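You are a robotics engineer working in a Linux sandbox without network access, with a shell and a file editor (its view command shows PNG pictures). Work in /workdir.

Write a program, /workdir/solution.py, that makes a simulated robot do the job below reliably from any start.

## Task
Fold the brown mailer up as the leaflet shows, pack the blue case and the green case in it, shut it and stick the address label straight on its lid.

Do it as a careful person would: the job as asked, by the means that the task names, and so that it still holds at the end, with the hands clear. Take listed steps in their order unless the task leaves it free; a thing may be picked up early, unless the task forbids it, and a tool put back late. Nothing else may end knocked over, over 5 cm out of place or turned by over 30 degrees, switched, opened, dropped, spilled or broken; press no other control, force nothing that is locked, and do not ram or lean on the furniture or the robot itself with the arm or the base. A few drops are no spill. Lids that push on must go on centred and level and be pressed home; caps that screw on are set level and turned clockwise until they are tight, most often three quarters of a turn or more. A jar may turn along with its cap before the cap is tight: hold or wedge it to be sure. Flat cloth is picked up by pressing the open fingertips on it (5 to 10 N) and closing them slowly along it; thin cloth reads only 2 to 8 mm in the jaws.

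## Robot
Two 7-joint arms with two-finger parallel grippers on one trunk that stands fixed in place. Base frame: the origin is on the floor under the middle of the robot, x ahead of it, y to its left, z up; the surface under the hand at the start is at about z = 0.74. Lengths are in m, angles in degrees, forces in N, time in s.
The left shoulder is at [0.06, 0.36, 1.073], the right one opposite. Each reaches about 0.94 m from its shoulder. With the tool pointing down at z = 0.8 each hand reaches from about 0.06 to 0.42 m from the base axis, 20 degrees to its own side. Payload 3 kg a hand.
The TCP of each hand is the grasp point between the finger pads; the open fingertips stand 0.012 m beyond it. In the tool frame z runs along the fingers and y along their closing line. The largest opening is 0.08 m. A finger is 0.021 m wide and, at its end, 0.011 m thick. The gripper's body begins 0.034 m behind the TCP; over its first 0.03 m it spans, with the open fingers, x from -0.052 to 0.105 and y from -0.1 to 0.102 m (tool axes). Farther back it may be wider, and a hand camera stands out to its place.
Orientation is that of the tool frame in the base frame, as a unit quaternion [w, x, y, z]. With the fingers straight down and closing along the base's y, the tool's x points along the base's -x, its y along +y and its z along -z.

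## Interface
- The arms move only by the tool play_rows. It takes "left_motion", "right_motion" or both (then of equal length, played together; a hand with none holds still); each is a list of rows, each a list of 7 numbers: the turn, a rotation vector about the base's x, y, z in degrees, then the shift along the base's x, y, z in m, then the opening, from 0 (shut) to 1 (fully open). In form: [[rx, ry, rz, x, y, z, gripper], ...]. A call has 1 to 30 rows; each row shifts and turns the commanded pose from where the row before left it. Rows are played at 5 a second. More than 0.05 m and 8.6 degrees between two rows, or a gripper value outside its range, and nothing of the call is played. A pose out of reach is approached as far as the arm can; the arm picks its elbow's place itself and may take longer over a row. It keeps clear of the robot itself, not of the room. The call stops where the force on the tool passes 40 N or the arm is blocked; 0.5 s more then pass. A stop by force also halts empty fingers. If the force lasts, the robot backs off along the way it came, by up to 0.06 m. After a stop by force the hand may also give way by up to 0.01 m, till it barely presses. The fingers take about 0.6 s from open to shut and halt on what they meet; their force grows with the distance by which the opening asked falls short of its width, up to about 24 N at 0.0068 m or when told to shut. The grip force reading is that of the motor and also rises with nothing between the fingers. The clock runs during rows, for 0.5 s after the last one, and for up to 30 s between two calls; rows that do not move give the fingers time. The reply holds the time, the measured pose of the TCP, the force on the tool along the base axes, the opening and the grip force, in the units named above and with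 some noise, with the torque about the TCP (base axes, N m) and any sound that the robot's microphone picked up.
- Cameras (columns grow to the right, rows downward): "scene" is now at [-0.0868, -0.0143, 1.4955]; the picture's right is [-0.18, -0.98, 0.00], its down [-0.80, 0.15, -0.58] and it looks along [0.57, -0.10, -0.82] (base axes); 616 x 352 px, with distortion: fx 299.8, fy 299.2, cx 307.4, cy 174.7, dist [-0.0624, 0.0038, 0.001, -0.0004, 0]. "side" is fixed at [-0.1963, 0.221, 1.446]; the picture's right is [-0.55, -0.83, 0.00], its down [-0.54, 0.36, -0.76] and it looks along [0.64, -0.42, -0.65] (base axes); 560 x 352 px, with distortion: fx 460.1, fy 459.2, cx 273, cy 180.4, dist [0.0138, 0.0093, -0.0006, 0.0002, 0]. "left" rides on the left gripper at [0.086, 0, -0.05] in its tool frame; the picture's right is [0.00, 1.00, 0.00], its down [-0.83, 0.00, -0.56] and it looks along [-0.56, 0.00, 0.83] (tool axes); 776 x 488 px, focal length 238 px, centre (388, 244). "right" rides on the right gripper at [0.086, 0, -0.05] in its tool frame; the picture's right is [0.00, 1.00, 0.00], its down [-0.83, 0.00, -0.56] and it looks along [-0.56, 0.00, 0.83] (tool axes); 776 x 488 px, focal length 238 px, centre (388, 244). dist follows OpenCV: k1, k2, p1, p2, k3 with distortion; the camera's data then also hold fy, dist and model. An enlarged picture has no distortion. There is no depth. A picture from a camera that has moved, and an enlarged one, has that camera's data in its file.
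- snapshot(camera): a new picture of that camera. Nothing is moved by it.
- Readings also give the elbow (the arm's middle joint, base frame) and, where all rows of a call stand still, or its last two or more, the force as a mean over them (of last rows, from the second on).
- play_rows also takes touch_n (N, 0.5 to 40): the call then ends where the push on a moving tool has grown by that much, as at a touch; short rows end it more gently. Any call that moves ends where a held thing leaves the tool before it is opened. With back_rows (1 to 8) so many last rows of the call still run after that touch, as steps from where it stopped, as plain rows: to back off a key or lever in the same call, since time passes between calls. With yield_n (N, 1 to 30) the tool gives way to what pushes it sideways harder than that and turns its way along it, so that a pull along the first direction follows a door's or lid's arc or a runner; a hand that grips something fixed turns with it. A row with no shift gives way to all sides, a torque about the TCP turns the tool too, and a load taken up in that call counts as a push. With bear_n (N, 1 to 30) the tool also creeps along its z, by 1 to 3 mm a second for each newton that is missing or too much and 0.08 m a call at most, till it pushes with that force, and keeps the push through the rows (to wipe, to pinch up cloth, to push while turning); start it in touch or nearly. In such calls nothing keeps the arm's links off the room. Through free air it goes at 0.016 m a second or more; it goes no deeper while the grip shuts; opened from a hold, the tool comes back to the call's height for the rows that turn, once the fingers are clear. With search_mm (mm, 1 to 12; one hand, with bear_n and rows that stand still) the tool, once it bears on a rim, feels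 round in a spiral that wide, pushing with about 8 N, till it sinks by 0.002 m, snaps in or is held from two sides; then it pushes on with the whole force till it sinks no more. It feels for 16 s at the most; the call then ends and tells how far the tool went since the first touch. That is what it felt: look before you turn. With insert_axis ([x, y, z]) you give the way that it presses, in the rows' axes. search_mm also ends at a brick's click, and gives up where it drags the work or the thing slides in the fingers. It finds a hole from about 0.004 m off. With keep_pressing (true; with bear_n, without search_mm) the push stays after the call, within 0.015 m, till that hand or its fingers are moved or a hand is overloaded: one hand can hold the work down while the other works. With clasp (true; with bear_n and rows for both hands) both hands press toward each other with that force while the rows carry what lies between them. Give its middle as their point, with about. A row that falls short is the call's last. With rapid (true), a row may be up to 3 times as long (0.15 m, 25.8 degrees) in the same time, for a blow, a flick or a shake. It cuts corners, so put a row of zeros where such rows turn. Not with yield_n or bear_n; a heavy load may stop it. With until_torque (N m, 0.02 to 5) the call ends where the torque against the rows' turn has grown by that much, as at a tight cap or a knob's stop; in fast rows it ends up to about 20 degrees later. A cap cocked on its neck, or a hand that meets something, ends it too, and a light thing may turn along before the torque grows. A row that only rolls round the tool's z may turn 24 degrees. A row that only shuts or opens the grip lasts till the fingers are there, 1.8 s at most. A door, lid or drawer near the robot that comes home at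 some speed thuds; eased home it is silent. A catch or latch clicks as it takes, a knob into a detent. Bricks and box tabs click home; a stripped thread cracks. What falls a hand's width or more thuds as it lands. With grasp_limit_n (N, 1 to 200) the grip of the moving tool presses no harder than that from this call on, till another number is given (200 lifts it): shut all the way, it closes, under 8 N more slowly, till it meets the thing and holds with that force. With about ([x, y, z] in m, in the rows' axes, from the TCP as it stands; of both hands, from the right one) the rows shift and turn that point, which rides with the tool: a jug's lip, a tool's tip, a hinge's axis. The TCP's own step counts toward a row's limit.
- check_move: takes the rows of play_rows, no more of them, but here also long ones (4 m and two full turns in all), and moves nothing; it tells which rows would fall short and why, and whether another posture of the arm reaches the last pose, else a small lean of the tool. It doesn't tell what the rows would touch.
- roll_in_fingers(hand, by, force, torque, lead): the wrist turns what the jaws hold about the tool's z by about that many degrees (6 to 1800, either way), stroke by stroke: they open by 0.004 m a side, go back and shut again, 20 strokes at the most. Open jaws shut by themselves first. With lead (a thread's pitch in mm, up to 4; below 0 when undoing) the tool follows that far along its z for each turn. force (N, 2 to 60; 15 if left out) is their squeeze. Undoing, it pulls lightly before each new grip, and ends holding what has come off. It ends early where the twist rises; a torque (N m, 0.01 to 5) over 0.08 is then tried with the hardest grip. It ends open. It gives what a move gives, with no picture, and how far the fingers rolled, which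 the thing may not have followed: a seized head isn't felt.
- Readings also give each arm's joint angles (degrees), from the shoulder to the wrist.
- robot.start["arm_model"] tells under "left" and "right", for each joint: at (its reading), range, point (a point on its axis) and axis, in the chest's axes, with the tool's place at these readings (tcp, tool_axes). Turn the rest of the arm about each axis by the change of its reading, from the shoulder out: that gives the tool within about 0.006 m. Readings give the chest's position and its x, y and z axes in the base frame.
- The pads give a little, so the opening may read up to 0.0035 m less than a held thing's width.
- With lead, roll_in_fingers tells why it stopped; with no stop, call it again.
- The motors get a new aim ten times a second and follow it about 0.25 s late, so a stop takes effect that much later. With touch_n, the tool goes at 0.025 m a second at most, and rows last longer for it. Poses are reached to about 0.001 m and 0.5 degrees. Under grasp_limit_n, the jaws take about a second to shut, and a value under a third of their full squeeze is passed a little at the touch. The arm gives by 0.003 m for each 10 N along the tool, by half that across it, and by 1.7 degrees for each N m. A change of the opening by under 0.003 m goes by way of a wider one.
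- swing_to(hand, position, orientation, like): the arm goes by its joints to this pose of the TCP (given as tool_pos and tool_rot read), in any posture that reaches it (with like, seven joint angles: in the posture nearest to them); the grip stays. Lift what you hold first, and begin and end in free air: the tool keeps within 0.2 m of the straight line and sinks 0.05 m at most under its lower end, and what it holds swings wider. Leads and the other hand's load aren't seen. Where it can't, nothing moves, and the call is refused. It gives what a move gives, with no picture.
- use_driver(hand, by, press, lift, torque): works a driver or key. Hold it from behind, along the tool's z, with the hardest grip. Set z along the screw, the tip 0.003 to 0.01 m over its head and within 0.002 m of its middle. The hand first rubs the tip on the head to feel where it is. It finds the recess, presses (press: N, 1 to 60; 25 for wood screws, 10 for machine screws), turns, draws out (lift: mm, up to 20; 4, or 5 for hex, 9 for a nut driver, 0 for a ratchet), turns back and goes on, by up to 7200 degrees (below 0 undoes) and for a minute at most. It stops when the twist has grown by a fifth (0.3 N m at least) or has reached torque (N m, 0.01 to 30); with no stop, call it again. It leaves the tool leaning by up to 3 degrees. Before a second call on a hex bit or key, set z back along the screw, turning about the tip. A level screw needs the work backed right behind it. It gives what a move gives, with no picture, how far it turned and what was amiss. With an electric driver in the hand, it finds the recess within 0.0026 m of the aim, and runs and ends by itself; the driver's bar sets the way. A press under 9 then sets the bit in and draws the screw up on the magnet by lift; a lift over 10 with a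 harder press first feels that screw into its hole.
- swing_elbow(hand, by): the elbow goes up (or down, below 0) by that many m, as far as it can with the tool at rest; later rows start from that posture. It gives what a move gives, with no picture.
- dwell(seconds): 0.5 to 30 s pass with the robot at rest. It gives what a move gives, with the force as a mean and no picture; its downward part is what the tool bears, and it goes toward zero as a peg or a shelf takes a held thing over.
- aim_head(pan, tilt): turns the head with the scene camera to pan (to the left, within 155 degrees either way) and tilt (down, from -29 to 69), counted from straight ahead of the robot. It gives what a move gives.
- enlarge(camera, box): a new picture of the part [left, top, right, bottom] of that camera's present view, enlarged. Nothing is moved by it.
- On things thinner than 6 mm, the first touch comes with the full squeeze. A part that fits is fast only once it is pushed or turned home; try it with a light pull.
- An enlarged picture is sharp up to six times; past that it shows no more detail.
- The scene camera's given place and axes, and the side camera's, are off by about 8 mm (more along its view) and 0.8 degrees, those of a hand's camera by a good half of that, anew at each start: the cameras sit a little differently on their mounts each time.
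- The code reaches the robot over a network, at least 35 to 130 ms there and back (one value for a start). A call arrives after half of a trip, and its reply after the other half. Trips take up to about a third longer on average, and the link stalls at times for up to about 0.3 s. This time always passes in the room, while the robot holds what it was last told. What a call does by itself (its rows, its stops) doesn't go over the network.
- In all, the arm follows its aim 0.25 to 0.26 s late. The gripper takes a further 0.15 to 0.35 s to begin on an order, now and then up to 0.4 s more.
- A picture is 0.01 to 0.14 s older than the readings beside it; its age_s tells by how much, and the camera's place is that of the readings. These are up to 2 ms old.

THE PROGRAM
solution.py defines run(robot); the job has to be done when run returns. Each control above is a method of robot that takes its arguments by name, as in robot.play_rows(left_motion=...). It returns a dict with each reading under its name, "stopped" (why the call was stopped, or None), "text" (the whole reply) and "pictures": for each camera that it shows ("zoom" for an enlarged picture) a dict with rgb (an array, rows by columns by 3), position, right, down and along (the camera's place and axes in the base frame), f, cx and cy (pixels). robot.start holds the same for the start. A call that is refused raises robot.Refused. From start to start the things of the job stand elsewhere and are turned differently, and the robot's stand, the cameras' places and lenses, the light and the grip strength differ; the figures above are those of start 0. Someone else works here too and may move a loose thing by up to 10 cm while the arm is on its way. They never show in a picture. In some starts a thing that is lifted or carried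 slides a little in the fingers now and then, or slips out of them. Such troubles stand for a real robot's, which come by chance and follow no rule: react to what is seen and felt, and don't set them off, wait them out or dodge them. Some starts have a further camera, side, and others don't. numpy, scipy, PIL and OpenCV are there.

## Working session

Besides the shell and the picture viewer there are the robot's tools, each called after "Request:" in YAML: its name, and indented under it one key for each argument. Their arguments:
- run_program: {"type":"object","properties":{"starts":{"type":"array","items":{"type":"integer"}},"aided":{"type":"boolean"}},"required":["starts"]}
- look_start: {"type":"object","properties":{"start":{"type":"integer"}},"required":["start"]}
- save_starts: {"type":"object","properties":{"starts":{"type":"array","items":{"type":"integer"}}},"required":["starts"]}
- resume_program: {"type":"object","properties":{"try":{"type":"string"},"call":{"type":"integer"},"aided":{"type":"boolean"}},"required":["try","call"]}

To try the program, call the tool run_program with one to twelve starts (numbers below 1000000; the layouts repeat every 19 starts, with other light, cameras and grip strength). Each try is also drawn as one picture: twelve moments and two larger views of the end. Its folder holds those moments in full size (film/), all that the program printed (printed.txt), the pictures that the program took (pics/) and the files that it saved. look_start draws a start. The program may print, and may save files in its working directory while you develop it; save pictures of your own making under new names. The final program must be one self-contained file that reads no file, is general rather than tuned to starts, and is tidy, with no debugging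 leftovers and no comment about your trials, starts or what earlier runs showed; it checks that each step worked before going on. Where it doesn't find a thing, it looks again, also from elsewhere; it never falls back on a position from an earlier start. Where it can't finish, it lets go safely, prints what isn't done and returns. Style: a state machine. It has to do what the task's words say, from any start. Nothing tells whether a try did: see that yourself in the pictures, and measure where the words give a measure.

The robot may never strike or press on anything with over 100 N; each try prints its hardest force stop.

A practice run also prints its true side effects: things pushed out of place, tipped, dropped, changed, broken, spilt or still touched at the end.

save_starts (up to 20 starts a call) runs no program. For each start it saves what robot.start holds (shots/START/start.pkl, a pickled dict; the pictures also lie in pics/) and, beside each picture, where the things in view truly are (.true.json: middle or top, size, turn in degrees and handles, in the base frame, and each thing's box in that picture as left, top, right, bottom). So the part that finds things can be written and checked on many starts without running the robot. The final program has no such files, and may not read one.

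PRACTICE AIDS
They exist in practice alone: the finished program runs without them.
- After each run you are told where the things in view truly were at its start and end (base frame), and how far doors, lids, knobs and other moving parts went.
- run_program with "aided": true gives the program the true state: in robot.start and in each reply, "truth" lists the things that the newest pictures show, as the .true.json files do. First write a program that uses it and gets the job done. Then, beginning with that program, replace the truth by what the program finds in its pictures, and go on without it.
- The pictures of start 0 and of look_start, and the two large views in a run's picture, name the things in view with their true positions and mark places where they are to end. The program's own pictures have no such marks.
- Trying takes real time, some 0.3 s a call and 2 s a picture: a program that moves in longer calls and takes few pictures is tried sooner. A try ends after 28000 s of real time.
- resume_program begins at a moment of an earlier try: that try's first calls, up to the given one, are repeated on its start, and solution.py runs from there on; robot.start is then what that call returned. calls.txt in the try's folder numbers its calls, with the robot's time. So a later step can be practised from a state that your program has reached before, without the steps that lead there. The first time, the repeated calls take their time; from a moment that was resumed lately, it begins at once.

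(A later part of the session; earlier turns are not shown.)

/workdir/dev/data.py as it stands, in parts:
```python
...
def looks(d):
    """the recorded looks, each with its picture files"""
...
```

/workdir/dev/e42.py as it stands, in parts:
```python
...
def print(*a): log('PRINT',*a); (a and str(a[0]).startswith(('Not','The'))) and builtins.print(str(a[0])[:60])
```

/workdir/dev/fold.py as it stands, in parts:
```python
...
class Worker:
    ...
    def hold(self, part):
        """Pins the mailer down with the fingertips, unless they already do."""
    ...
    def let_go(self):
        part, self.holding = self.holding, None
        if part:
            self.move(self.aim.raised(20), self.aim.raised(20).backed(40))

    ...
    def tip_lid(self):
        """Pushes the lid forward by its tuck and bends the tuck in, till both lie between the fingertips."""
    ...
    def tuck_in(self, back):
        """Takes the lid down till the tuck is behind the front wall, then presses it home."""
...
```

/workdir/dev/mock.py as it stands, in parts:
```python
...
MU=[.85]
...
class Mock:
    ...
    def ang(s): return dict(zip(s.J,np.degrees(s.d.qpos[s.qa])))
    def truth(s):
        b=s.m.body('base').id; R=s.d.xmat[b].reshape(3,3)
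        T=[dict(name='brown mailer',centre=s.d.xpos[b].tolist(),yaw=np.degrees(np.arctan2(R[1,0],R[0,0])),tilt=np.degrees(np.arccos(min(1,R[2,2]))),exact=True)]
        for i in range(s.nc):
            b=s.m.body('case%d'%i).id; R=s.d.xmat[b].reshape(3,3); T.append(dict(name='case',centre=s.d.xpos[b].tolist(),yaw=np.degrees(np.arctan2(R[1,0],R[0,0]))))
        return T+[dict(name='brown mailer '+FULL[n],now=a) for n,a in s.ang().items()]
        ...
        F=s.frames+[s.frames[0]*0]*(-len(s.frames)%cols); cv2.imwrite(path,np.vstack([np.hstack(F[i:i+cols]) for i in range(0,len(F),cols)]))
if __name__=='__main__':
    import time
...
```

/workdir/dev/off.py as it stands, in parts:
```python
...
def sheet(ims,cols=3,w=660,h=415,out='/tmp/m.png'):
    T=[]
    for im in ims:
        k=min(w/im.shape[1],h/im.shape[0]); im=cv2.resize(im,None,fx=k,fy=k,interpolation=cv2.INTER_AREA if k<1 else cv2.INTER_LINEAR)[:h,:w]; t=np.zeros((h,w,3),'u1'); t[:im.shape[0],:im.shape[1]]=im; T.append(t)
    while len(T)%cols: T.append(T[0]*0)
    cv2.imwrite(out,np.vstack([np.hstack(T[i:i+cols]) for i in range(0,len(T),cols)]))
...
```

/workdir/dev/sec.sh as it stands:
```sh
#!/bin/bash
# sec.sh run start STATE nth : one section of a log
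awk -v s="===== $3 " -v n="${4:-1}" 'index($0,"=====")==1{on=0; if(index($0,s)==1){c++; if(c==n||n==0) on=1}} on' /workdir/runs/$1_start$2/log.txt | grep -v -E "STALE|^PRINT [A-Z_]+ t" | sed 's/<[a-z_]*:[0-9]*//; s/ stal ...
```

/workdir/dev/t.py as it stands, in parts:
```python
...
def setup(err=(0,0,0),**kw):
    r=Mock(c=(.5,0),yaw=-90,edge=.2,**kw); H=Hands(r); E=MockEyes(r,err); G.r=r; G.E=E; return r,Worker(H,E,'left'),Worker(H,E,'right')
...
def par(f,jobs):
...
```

```bash
cd /workdir/dev; cat > t4.py <<'E'
from t import *
import mock
def tip(r):
    m,d=r.m,r.d; b=m.body('tuck').id; B=m.body('base').id
    p=d.xpos[b]+d.xmat[b].reshape(3,3)@[0,.242,0]; return (d.xmat[B].reshape(3,3).T@(p-d.xpos[B])*1000)[1:]+[0,1.5]
def make(err=(0,0,0),mu=.85,gain=1,tuck=52,lid=-5,**k):
    mock.MU[0]=mu
    S=dict(fw=76,bw=76,lid=lid,tuck=tuck,rfe=88,lfe=88,rbe=88,lbe=88,row=47,low=47,rwt=47,lwt=47,riw=58,liw=58,rw=97,lw=97)
    r,L,R=setup(err,sets=S,now=dict(fw=89,bw=89,row=89.5,low=89.5,rwt=90,lwt=90,riw=90.5,liw=90.5),cases=[(.504,0,.7512,-90),(.504,0,.7674,-90)],gain=gain)
    r.peak[r.J.index('tuck')]=110; r.peak[r.J.index('lid')]=40
    def log(t):
        a=r.ang(); T=r.truth()[0]
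        print('%-14s fw%.0f bw%.0f slope%.0f tuck%.0f tip%s box %.0f %.0f yaw%.0f tilt%.0f'%(t,a['fw'],a['bw'],a['bw']+a['lid'],a['tuck'],tip(r).round(),T['centre'][0]*1000-500,T['centre'][1]*1000,T['yaw']+90,T['tilt']),' '.join('%s:%.0f'%kv for kv in r.touch.items() if kv[1]>.5)); r.touch={}
    r.log=log; return r,L,R
def go(err,mu,gain=1):
    r,L,R=make(err,mu,gain); L.hold('corner'); r.log('held'); VERB[0]=1
    back=R.tip_lid(); L.let_go(); R.tuck_in(back); r.log('end')
if __name__=='__main__': par(go,eval(sys.argv[1]))
E
python t4.py "[((0,0,0),.85),((0,0,0),.5)]"
```

```text
((0, 0, 0), 0.85)
held           fw87 bw88 slope83 tuck52 tip[ 22. 182.] box -0 0 yaw0 tilt0 Lfin-lwt:7
rise:54 w52.0  fw87 bw88 slope83 tuck52 tip[ 22. 182.] box -0 0 yaw0 tilt0 Lfin-lwt:6
tip_lid:431 w52.0 fw87 bw88 slope83 tuck52 tip[ 23. 182.] box -0 0 yaw0 tilt0 Lfin-lwt:7
tip_lid:432 w52.2 fw87 bw91 slope114 tuck66 tip[-42. 139.] box -0 0 yaw0 tilt0 Lfin-lwt:7 Rfin-tuck:1
tip_lid:433 w52.4 fw87 bw88 slope118 tuck100 tip[-34. 105.] box 0 0 yaw0 tilt0 Rfin-tuck:2 Lfin-lwt:6 Rpad-tuck:3
tip_lid:434 w31.1 fw87 bw87 slope122 tuck117 tip[-24.  90.] box 2 1 yaw1 tilt0 Rfin-tuck:2 Rpad-tuck:6 Lfin-lwt:11 Rpad-lid:8
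tuck_in:439 w31.6 fw87 bw88 slope147 tuck109 tip[-38.  57.] box 8 0 yaw0 tilt0 Rpad-tuck:6 Lfin-lwt:7 Rpad-lid:4
tuck_in:440 w31.2 fw87 bw89 slope156 tuck108 tip[-39.  45.] box 10 0 yaw0 tilt0 Rpad-lid:2 Rpad-tuck:4 Rfin-tuck:1 Rfin-fw:3
tuck_in:442 w52.3 fw85 bw88 slope158 tuck98 tip[-47.  43.] box -3 1 yaw-1 tilt0 Rfin-fw:10 Rfin-tuck:2 Rpad-tuck:4 Rpad-lid:4 Rfin-lid:1
tuck_in:444 w51.8 fw85 bw88 slope178 tuck88 tip[-44.  12.] box -3 1 yaw-1 tilt0 Rpad-lid:4 Rfin-lid:5
tuck_in:446 w51.7 fw85 bw88 slope184 tuck83 tip[-43.   3.] box -3 1 yaw-1 tilt0 Rfin-lid:4
tuck_in:448 w52.0 fw85 bw88 slope180 tuck87 tip[-43.   9.] box -3 1 yaw-1 tilt0 Rfin-lid:4
tuck_in:449 w52.0 fw85 bw88 slope180 tuck87 tip[-43.   9.] box -3 1 yaw-1 tilt0 
end            fw85 bw88 slope180 tuck87 tip[-43.   9.] box -3 1 yaw-1 tilt0 
((0, 0, 0), 0.5)
held           fw87 bw88 slope83 tuck52 tip[ 22. 182.] box -0 0 yaw0 tilt0 Lfin-lwt:7
rise:54 w52.0  fw88 bw88 slope83 tuck52 tip[ 23. 182.] box -0 0 yaw0 tilt0 Lfin-lwt:7
tip_lid:431 w52.0 fw88 bw88 slope83 tuck52 tip[ 23. 182.] box -0 0 yaw0 tilt0 Lfin-lwt:7
tip_lid:432 w52.2 fw88 bw90 slope114 tuck68 tip[-40. 138.] box -0 0 yaw-0 tilt0 Lfin-lwt:7 Rfin-tuck:1
tip_lid:433 w52.4 fw88 bw88 slope117 tuck101 tip[-32. 106.] box 0 0 yaw0 tilt0 Rfin-tuck:2 Lfin-lwt:6 Rpad-tuck:2
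tip_lid:434 w31.3 fw87 bw87 slope120 tuck118 tip[-23.  92.] box 1 1 yaw1 tilt0 Rpad-tuck:6 Lfin-lwt:11 Rfin-tuck:1 Rpad-lid:6
tuck_in:439 w31.8 fw87 bw87 slope146 tuck113 tip[-34.  59.] box 5 0 yaw0 tilt0 Rpad-lid:5 Rpad-tuck:6 Lfin-lwt:6
tuck_in:440 w31.6 fw87 bw88 slope155 tuck112 tip[-34.  45.] box 7 0 yaw0 tilt0 Rpad-lid:2 Rpad-tuck:4 Rfin-fw:1
tuck_in:442 w52.3 fw85 bw89 slope157 tuck98 tip[-47.  45.] box -6 0 yaw-1 tilt0 Rfin-fw:9 Rpad-lid:4 Rpad-tuck:4 Rfin-tuck:1
tuck_in:444 w51.8 fw85 bw88 slope178 tuck89 tip[-44.  12.] box -6 0 yaw-1 tilt0 Rpad-lid:4 Rfin-lid:5
tuck_in:446 w51.6 fw85 bw88 slope184 tuck83 tip[-43.   3.] box -6 0 yaw-1 tilt0 Rfin-lid:4
tuck_in:448 w52.0 fw85 bw88 slope180 tuck87 tip[-43.   9.] box -6 0 yaw-1 tilt0 Rfin-lid:4
tuck_in:449 w52.0 fw85 bw88 slope180 tuck87 tip[-43.   9.] box -6 0 yaw-1 tilt0 
end            fw85 bw88 slope180 tuck87 tip[-43.   9.] box -6 0 yaw-1 tilt0 
```

```bash
cd /workdir/dev; cat > v9.py <<'E'
from rp import *
ims=[]
for d in ('../data/065_start9','../data/065_start8'):
    L=looks(d)
    for i,l in enumerate(L['looks']):
        if l['by'] in('pack',) and l['kind']=='mailer' and len(ims)<9: print(d,i,l['by']); ims+=[cv2.imread(f) for f in l['files'][:3]]
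sheet(ims,3,520,330)
E
python v9.py; ./sec.sh 065 9 PACK 1 110 | tail -32 | head -14
```

```text
../data/065_start9 72 pack
../data/065_start9 79 pack
../data/065_start8 62 pack
590 t746 take_case:728 L p[-305  163   60] F[ 0  1 -1] w51.1
591 t750 carry:736 L p[-27 -60 142] F[ 0  0 -1] w51.1
   look 466 -129 yaw -87.0 tilt 0 fw=85 bw=85 lid=5 lfe=90 lbe=91 low=90 lwt=83 liw=78 rfe=89 rbe=89 row=90 rw
595 t752 carry:736 L p[-29 -55  98] F[ 0  0 -1] w51.1
596 t755 carry:736 L p[-34  -2  83] F[ 1 -2  2] w51.1
597 t756 pack_case:757 L p[-33  -2  68] F[-1 -1  3] w51.1
598 t758 pack_case:758 L p[-32  -2  68] F[ 0 -1  4] w56.9
599 t760 pack_case:759 L p[-34 -56 141] F[ 0  0 -1] w57.3
   look 466 -129 yaw -87.0 tilt 0 fw=85 bw=85 lid=-17 lfe=89 lbe=91 low=90 lwt=83 liw=78 rfe=89 rbe=89 row=90 
PRINT   cases {(-265.0, 253.0, 8.0, -3, 0), (4.0, -0.0, 11.0, -5, 0)}
   case green [705. 149. 740.] -90.0 1
   case green [705. 149. 740.] -90.0 1
607 t764 rise:451 L p[-35 -57 251] F[-1 -1 -1] w72.1
608 t766 swing:226 L p[-296  254  251] F[0 1 0] w72.1 q[  2  26  16  95  -8  60 -70]
```

View /tmp/m.png

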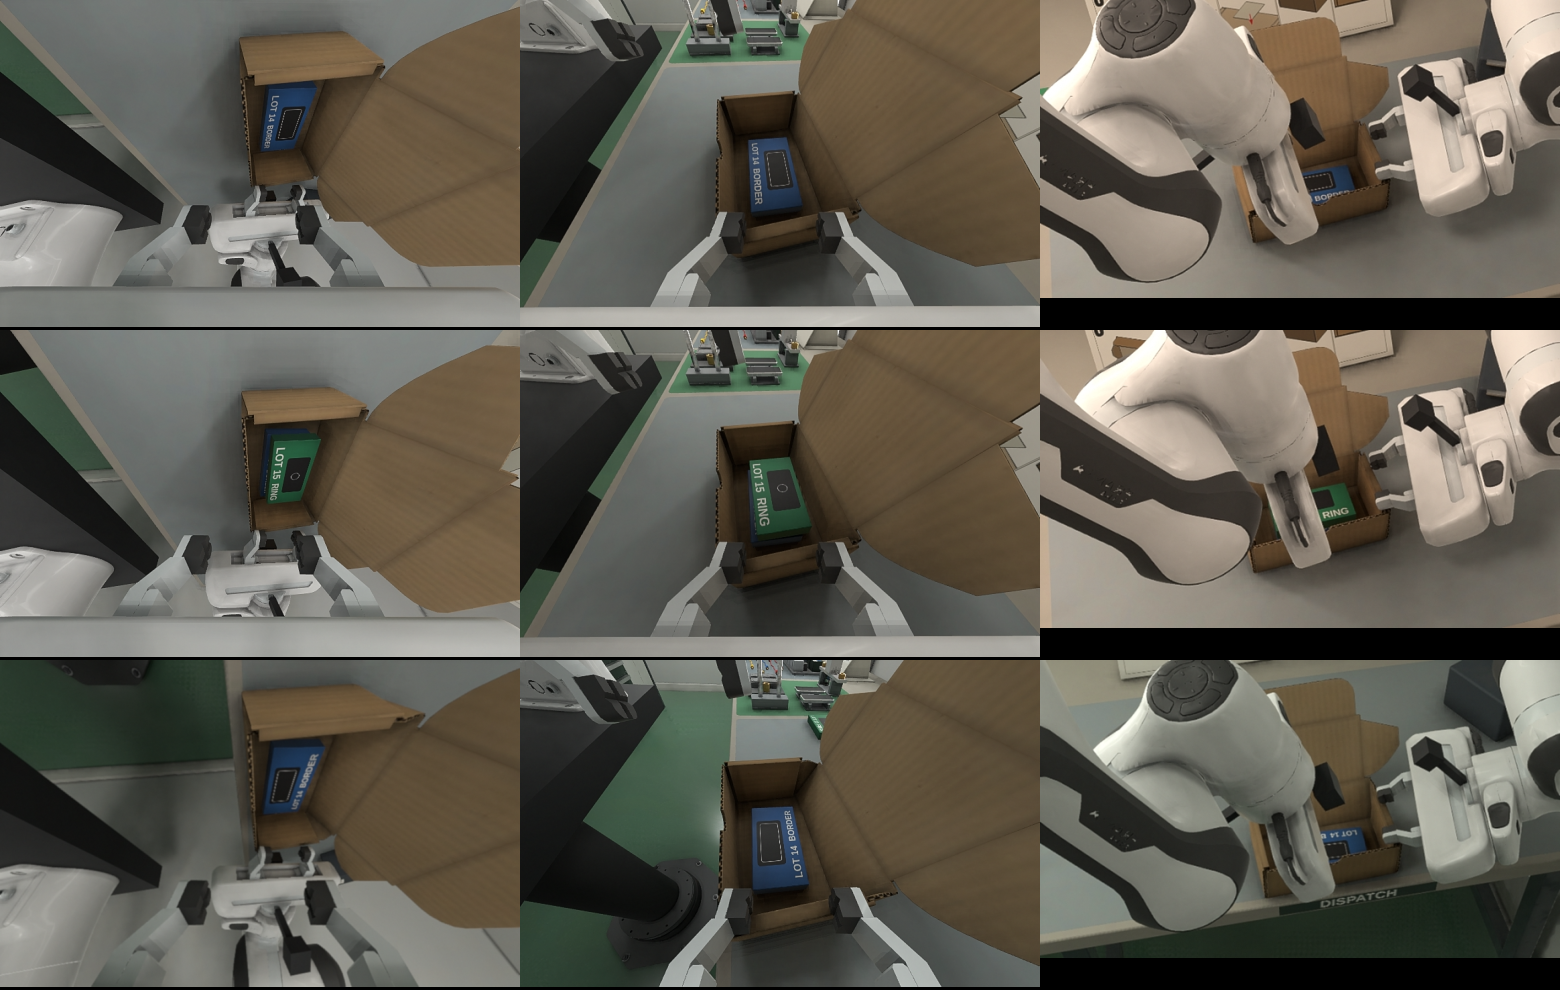

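```bash
cd /workdir/dev; wc -l core.py kin.py shape.py sight.py eyes.py fold.py job.py dbg.py consts.py stub.py mock.py t.py t4.py; cat mk.sh; cat core.py
```

```text
   242 core.py
   117 kin.py
    41 shape.py
   280 sight.py
   225 eyes.py
   535 fold.py
   303 job.py
   117 dbg.py
     2 consts.py
    95 stub.py
   179 mock.py
    45 t.py
    18 t4.py
  2199 total
#!/bin/bash
cd /workdir/dev; cat core.py kin.py shape.py fold.py $(ls eyes.py 2>/dev/null) job.py dbg.py consts.py "$@" > ../solution.py
python -c "compile(open('/workdir/solution.py').read(),'s','exec')"
import re
from dataclasses import dataclass
from enum import Enum
from functools import partial
from itertools import product

import cv2
import numpy as np
from scipy.linalg import block_diag
from scipy.optimize import least_squares
from scipy.spatial.transform import Rotation

MM = 1e-3
UP = np.array([0.0, 0.0, 1.0])
HANDS = ("left", "right")
TABLE = 0.74
FULL_OPENING = 80.0
TIP = 12.0      # mm from the TCP to the fingertips
GIVE = 0.3      # mm by which the arm gives for each newton along the tool
FINGER = 11.0   # mm, thickness of a fingertip


class Trouble(Exception):
    """A step did not go as it should."""


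# ---------------------------------------------------------------- geometry

def vec(*values):
    return np.array(values, float)


def unit(v):
    return np.asarray(v, float) / np.linalg.norm(v)


def cos(degrees):
    return np.cos(np.radians(degrees))


def sin(degrees):
    return np.sin(np.radians(degrees))


def wrap(degrees, period=360):
    return (degrees + period / 2) % period - period / 2


def turn(axis, degrees):
    return Rotation.from_rotvec(unit(axis) * degrees, degrees=True).as_matrix()


def turn_between(start, end):
    return Rotation.from_matrix(end @ start.T).as_rotvec(degrees=True)


@dataclass
class Pose:
    """A hand: its TCP (m), its axes and its opening (mm)."""
    p: np.ndarray
    R: np.ndarray
    width: float

    def shifted(self, by):
        return Pose(self.p + by, self.R, self.width)

    def raised(self, mm):
        return self.shifted(UP * mm * MM)

    def backed(self, mm):
        return self.shifted(-self.R[:, 2] * mm * MM)

    def opened(self, width):
        return Pose(self.p, self.R, width)

    def turned(self, axis, degrees, about):
        R = turn(axis, degrees)
        return Pose(about + R @ (self.p - about), R @ self.R, self.width)


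@dataclass
class Site:
    """Axes on the table, in mm. With side = -1, x is mirrored, so one path serves both ends of the mailer."""
    origin: np.ndarray
    yaw: float
    side: int = 1

    def facing(self, side):
        return Site(self.origin, self.yaw, side)

    def vector(self, v):
        return turn(UP, self.yaw) @ (np.asarray(v, float) * [self.side, 1, 1])

    def point(self, at):
        return self.origin + self.vector(at) * MM

    def components(self, v):
        return (turn(UP, self.yaw).T @ v) * [self.side, 1, 1]

    def local(self, p):
        return self.components(p - self.origin) / MM

    def grip(self, at, along, camera, width, toward=None, by=0.0):
        """The pose with the fingers along `along` and the fingertips' middle at `at`.

        With `toward`, it is the point `by` mm to that side on the closing line that lies at `at`.
        """
        z = unit(self.vector(along))
        y = unit(np.cross(z, self.vector(camera)))
        p = self.point(at) - z * TIP * MM
        if toward is not None:
            p = p - y * np.sign(y @ self.vector(toward)) * by * MM
        return Pose(p, np.column_stack([np.cross(y, z), y, z]), width)


DOWN, FRONT, BACK, INWARD, OUTWARD = vec(0, 0, -1), vec(0, -1, 0), vec(0, 1, 0), vec(-1, 0, 0), vec(1, 0, 0)


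def leaning(toward, degrees):
    """The fingers' direction for a hand that leans over to that side."""
    return DOWN * cos(degrees) - unit(toward) * sin(degrees)


# ---------------------------------------------------------------- motion

class Hands:
    """Plays paths of poses and keeps track of what each hand was last told."""

    def __init__(self, robot):
        self.robot = robot
        self.reply = robot.start if "left_tool_pos" in robot.start else robot.dwell(seconds=0.5)
        self.aim = {hand: self.measured(hand) for hand in HANDS}
        self.arms = {hand: Arm(hand, robot.start["arm_model"][hand], self.reply) for hand in HANDS}
        self.heard = ""

    def measured(self, hand):
        w, x, y, z = self.reply[hand + "_tool_rot"]
        return Pose(np.array(self.reply[hand + "_tool_pos"]), Rotation.from_quat([x, y, z, w]).as_matrix(),
                    self.width(hand))

    def width(self, hand):
        return float(np.clip(self.reply[hand + "_gripper_width"] / MM, 0, FULL_OPENING))

    def force(self, hand):
        return np.array(self.reply[hand + "_force"])

    def torque(self, hand):
        return np.array(self.reply[hand + "_ft_torque"])

    def joints(self, hand):
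        return np.radians(self.reply[hand + "_joint angles"])

    def take_over(self, hand):
        self.aim[hand] = self.measured(hand).opened(self.aim[hand].width)

    def steps(self, paths, step, swing):
        """Cuts the hands' paths into equally many steps of at most `step` mm and `swing` degrees."""
        poses = {hand: [self.aim[hand]] for hand in paths}
        for goals in zip(*paths.values()):
            legs = [(done, done[-1], goal, turn_between(done[-1].R, goal.R)) for done, goal in zip(poses.values(), goals)]
            size = max(max(np.linalg.norm(goal.p - last.p) / MM / step, np.linalg.norm(spin) / swing) for _, last, goal, spin in legs)
            count = max(1, int(np.ceil(size - 1e-6)))
            for done, last, goal, spin in legs:
                done += [Pose(last.p + (goal.p - last.p) * part, Rotation.from_rotvec(spin * part, degrees=True).as_matrix() @ last.R, goal.width)
                         for part in np.arange(1, count + 1) / count]
        return poses

    def play(self, paths, step=45, swing=8, rest=0, patience=4, **options):
        """Plays the hands' paths together. Returns why they were stopped, or None.

        Card that shifts in the fingers stops a call as if it had been dropped; `patience` is how often to go on then.
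        """
        poses = {hand: path + path[-1:] * rest for hand, path in self.steps(paths, step, swing).items()}
        for first in range(0, len(next(iter(poses.values()))) - 1, 30):
            parts = {hand: path[first:first + 31] for hand, path in poses.items()}
            rows = {hand + "_motion": [np.r_[turn_between(a.R, b.R), b.p - a.p, np.clip(b.width / FULL_OPENING, 0, 1)].tolist()
                                       for a, b in zip(part, part[1:])] for hand, part in parts.items()}
            self.reply = self.robot.play_rows(**rows, **options)
            self.heard += self.reply["text"]
            for hand, part in parts.items():
                self.aim[hand] = part[-1].shifted(self.aim[hand].p - part[0].p)
            stopped = self.reply["stopped"]
            if stopped or "out of reach" in self.reply["text"]:
                for hand in HANDS:
                    self.take_over(hand)
                row = re.search(r"in row (\d+)", stopped or "")
                if row and "left the tool" in stopped and patience:
                    return self.play({hand: path[first + int(row[1]):] for hand, path in poses.items()}, patience=patience - 1, **options)
                return stopped or "out of reach"
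            for hand in paths if "bear_n" in options else ():
                aim = self.aim[hand]
                axis = vec(*options.get("insert_axis", aim.R[:, 2]))
                crept = (self.measured(hand).p - aim.p - GIVE * MM * self.force(hand)) @ axis
                self.aim[hand] = aim.shifted(axis * crept)
        return None

    def move_both(self, paths, **options):
        """Plays paths that have to run to their end."""
        stopped = self.play(paths, **options)
        if stopped:
            raise Trouble(f"the {' and '.join(paths)} hand was stopped: {stopped}")

    def move(self, hand, *path, **options):
        self.move_both({hand: path}, **options)

    def swing(self, hand, pose, *later):
        """Goes to a pose by the joints, into a posture from which the hand can go straight on through the later poses."""
        arm, other = self.arms[hand], HANDS[hand == "left"]
        outward, now = vec(0, 1 if hand == "left" else -1, 0), self.joints(hand)
        room = min(-3, arm.wall_gap(now) - 5), min(35, arm.gap(now, self.arms[other], self.joints(other)) - 5)

        def clear(way, gap=room[1]):
            return way is not None and all(arm.wall_gap(q) > room[0] and arm.gap(q, self.arms[other], self.joints(other)) > gap for q in way)

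        for _, posture in arm.postures([pose, *later]):
            for aside in (0, 0.07, -0.07, 0.14, -0.14, 0.21):
                goal = pose.shifted(outward * aside)
                level = Pose(goal.p, self.aim[hand].R, self.aim[hand].width)
                last_leg = arm.follow(posture, [goal])
                if not clear(last_leg, 0):
                    continue
                if not clear(np.linspace(now, last_leg[-1], 12)):
                    first_leg = arm.follow(now, [level])
                    if not clear(first_leg, 0) or not clear(np.linspace(first_leg[-1], last_leg[-1], 12)):
                        continue
                    self.move(hand, level)
                    now = self.joints(hand)
                if self.swing_to(hand, goal, last_leg[-1]):
                    return self.move(hand, pose) if aside else None
        raise Trouble(f"the {hand} hand finds no way to its place")

    def swing_to(self, hand, pose, angles):
        x, y, z, w = Rotation.from_matrix(pose.R).as_quat()
        try:
            self.reply = self.robot.swing_to(hand=hand, position=pose.p.tolist(), orientation=[w, x, y, z], like=np.degrees(angles).tolist())
        except self.robot.Refused:
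            return False
        self.aim[hand] = pose.opened(self.aim[hand].width)
        if self.reply["stopped"]:
            self.take_over(hand)
            raise Trouble(f"the {hand} hand was stopped: {self.reply['stopped']}")
        return True
```

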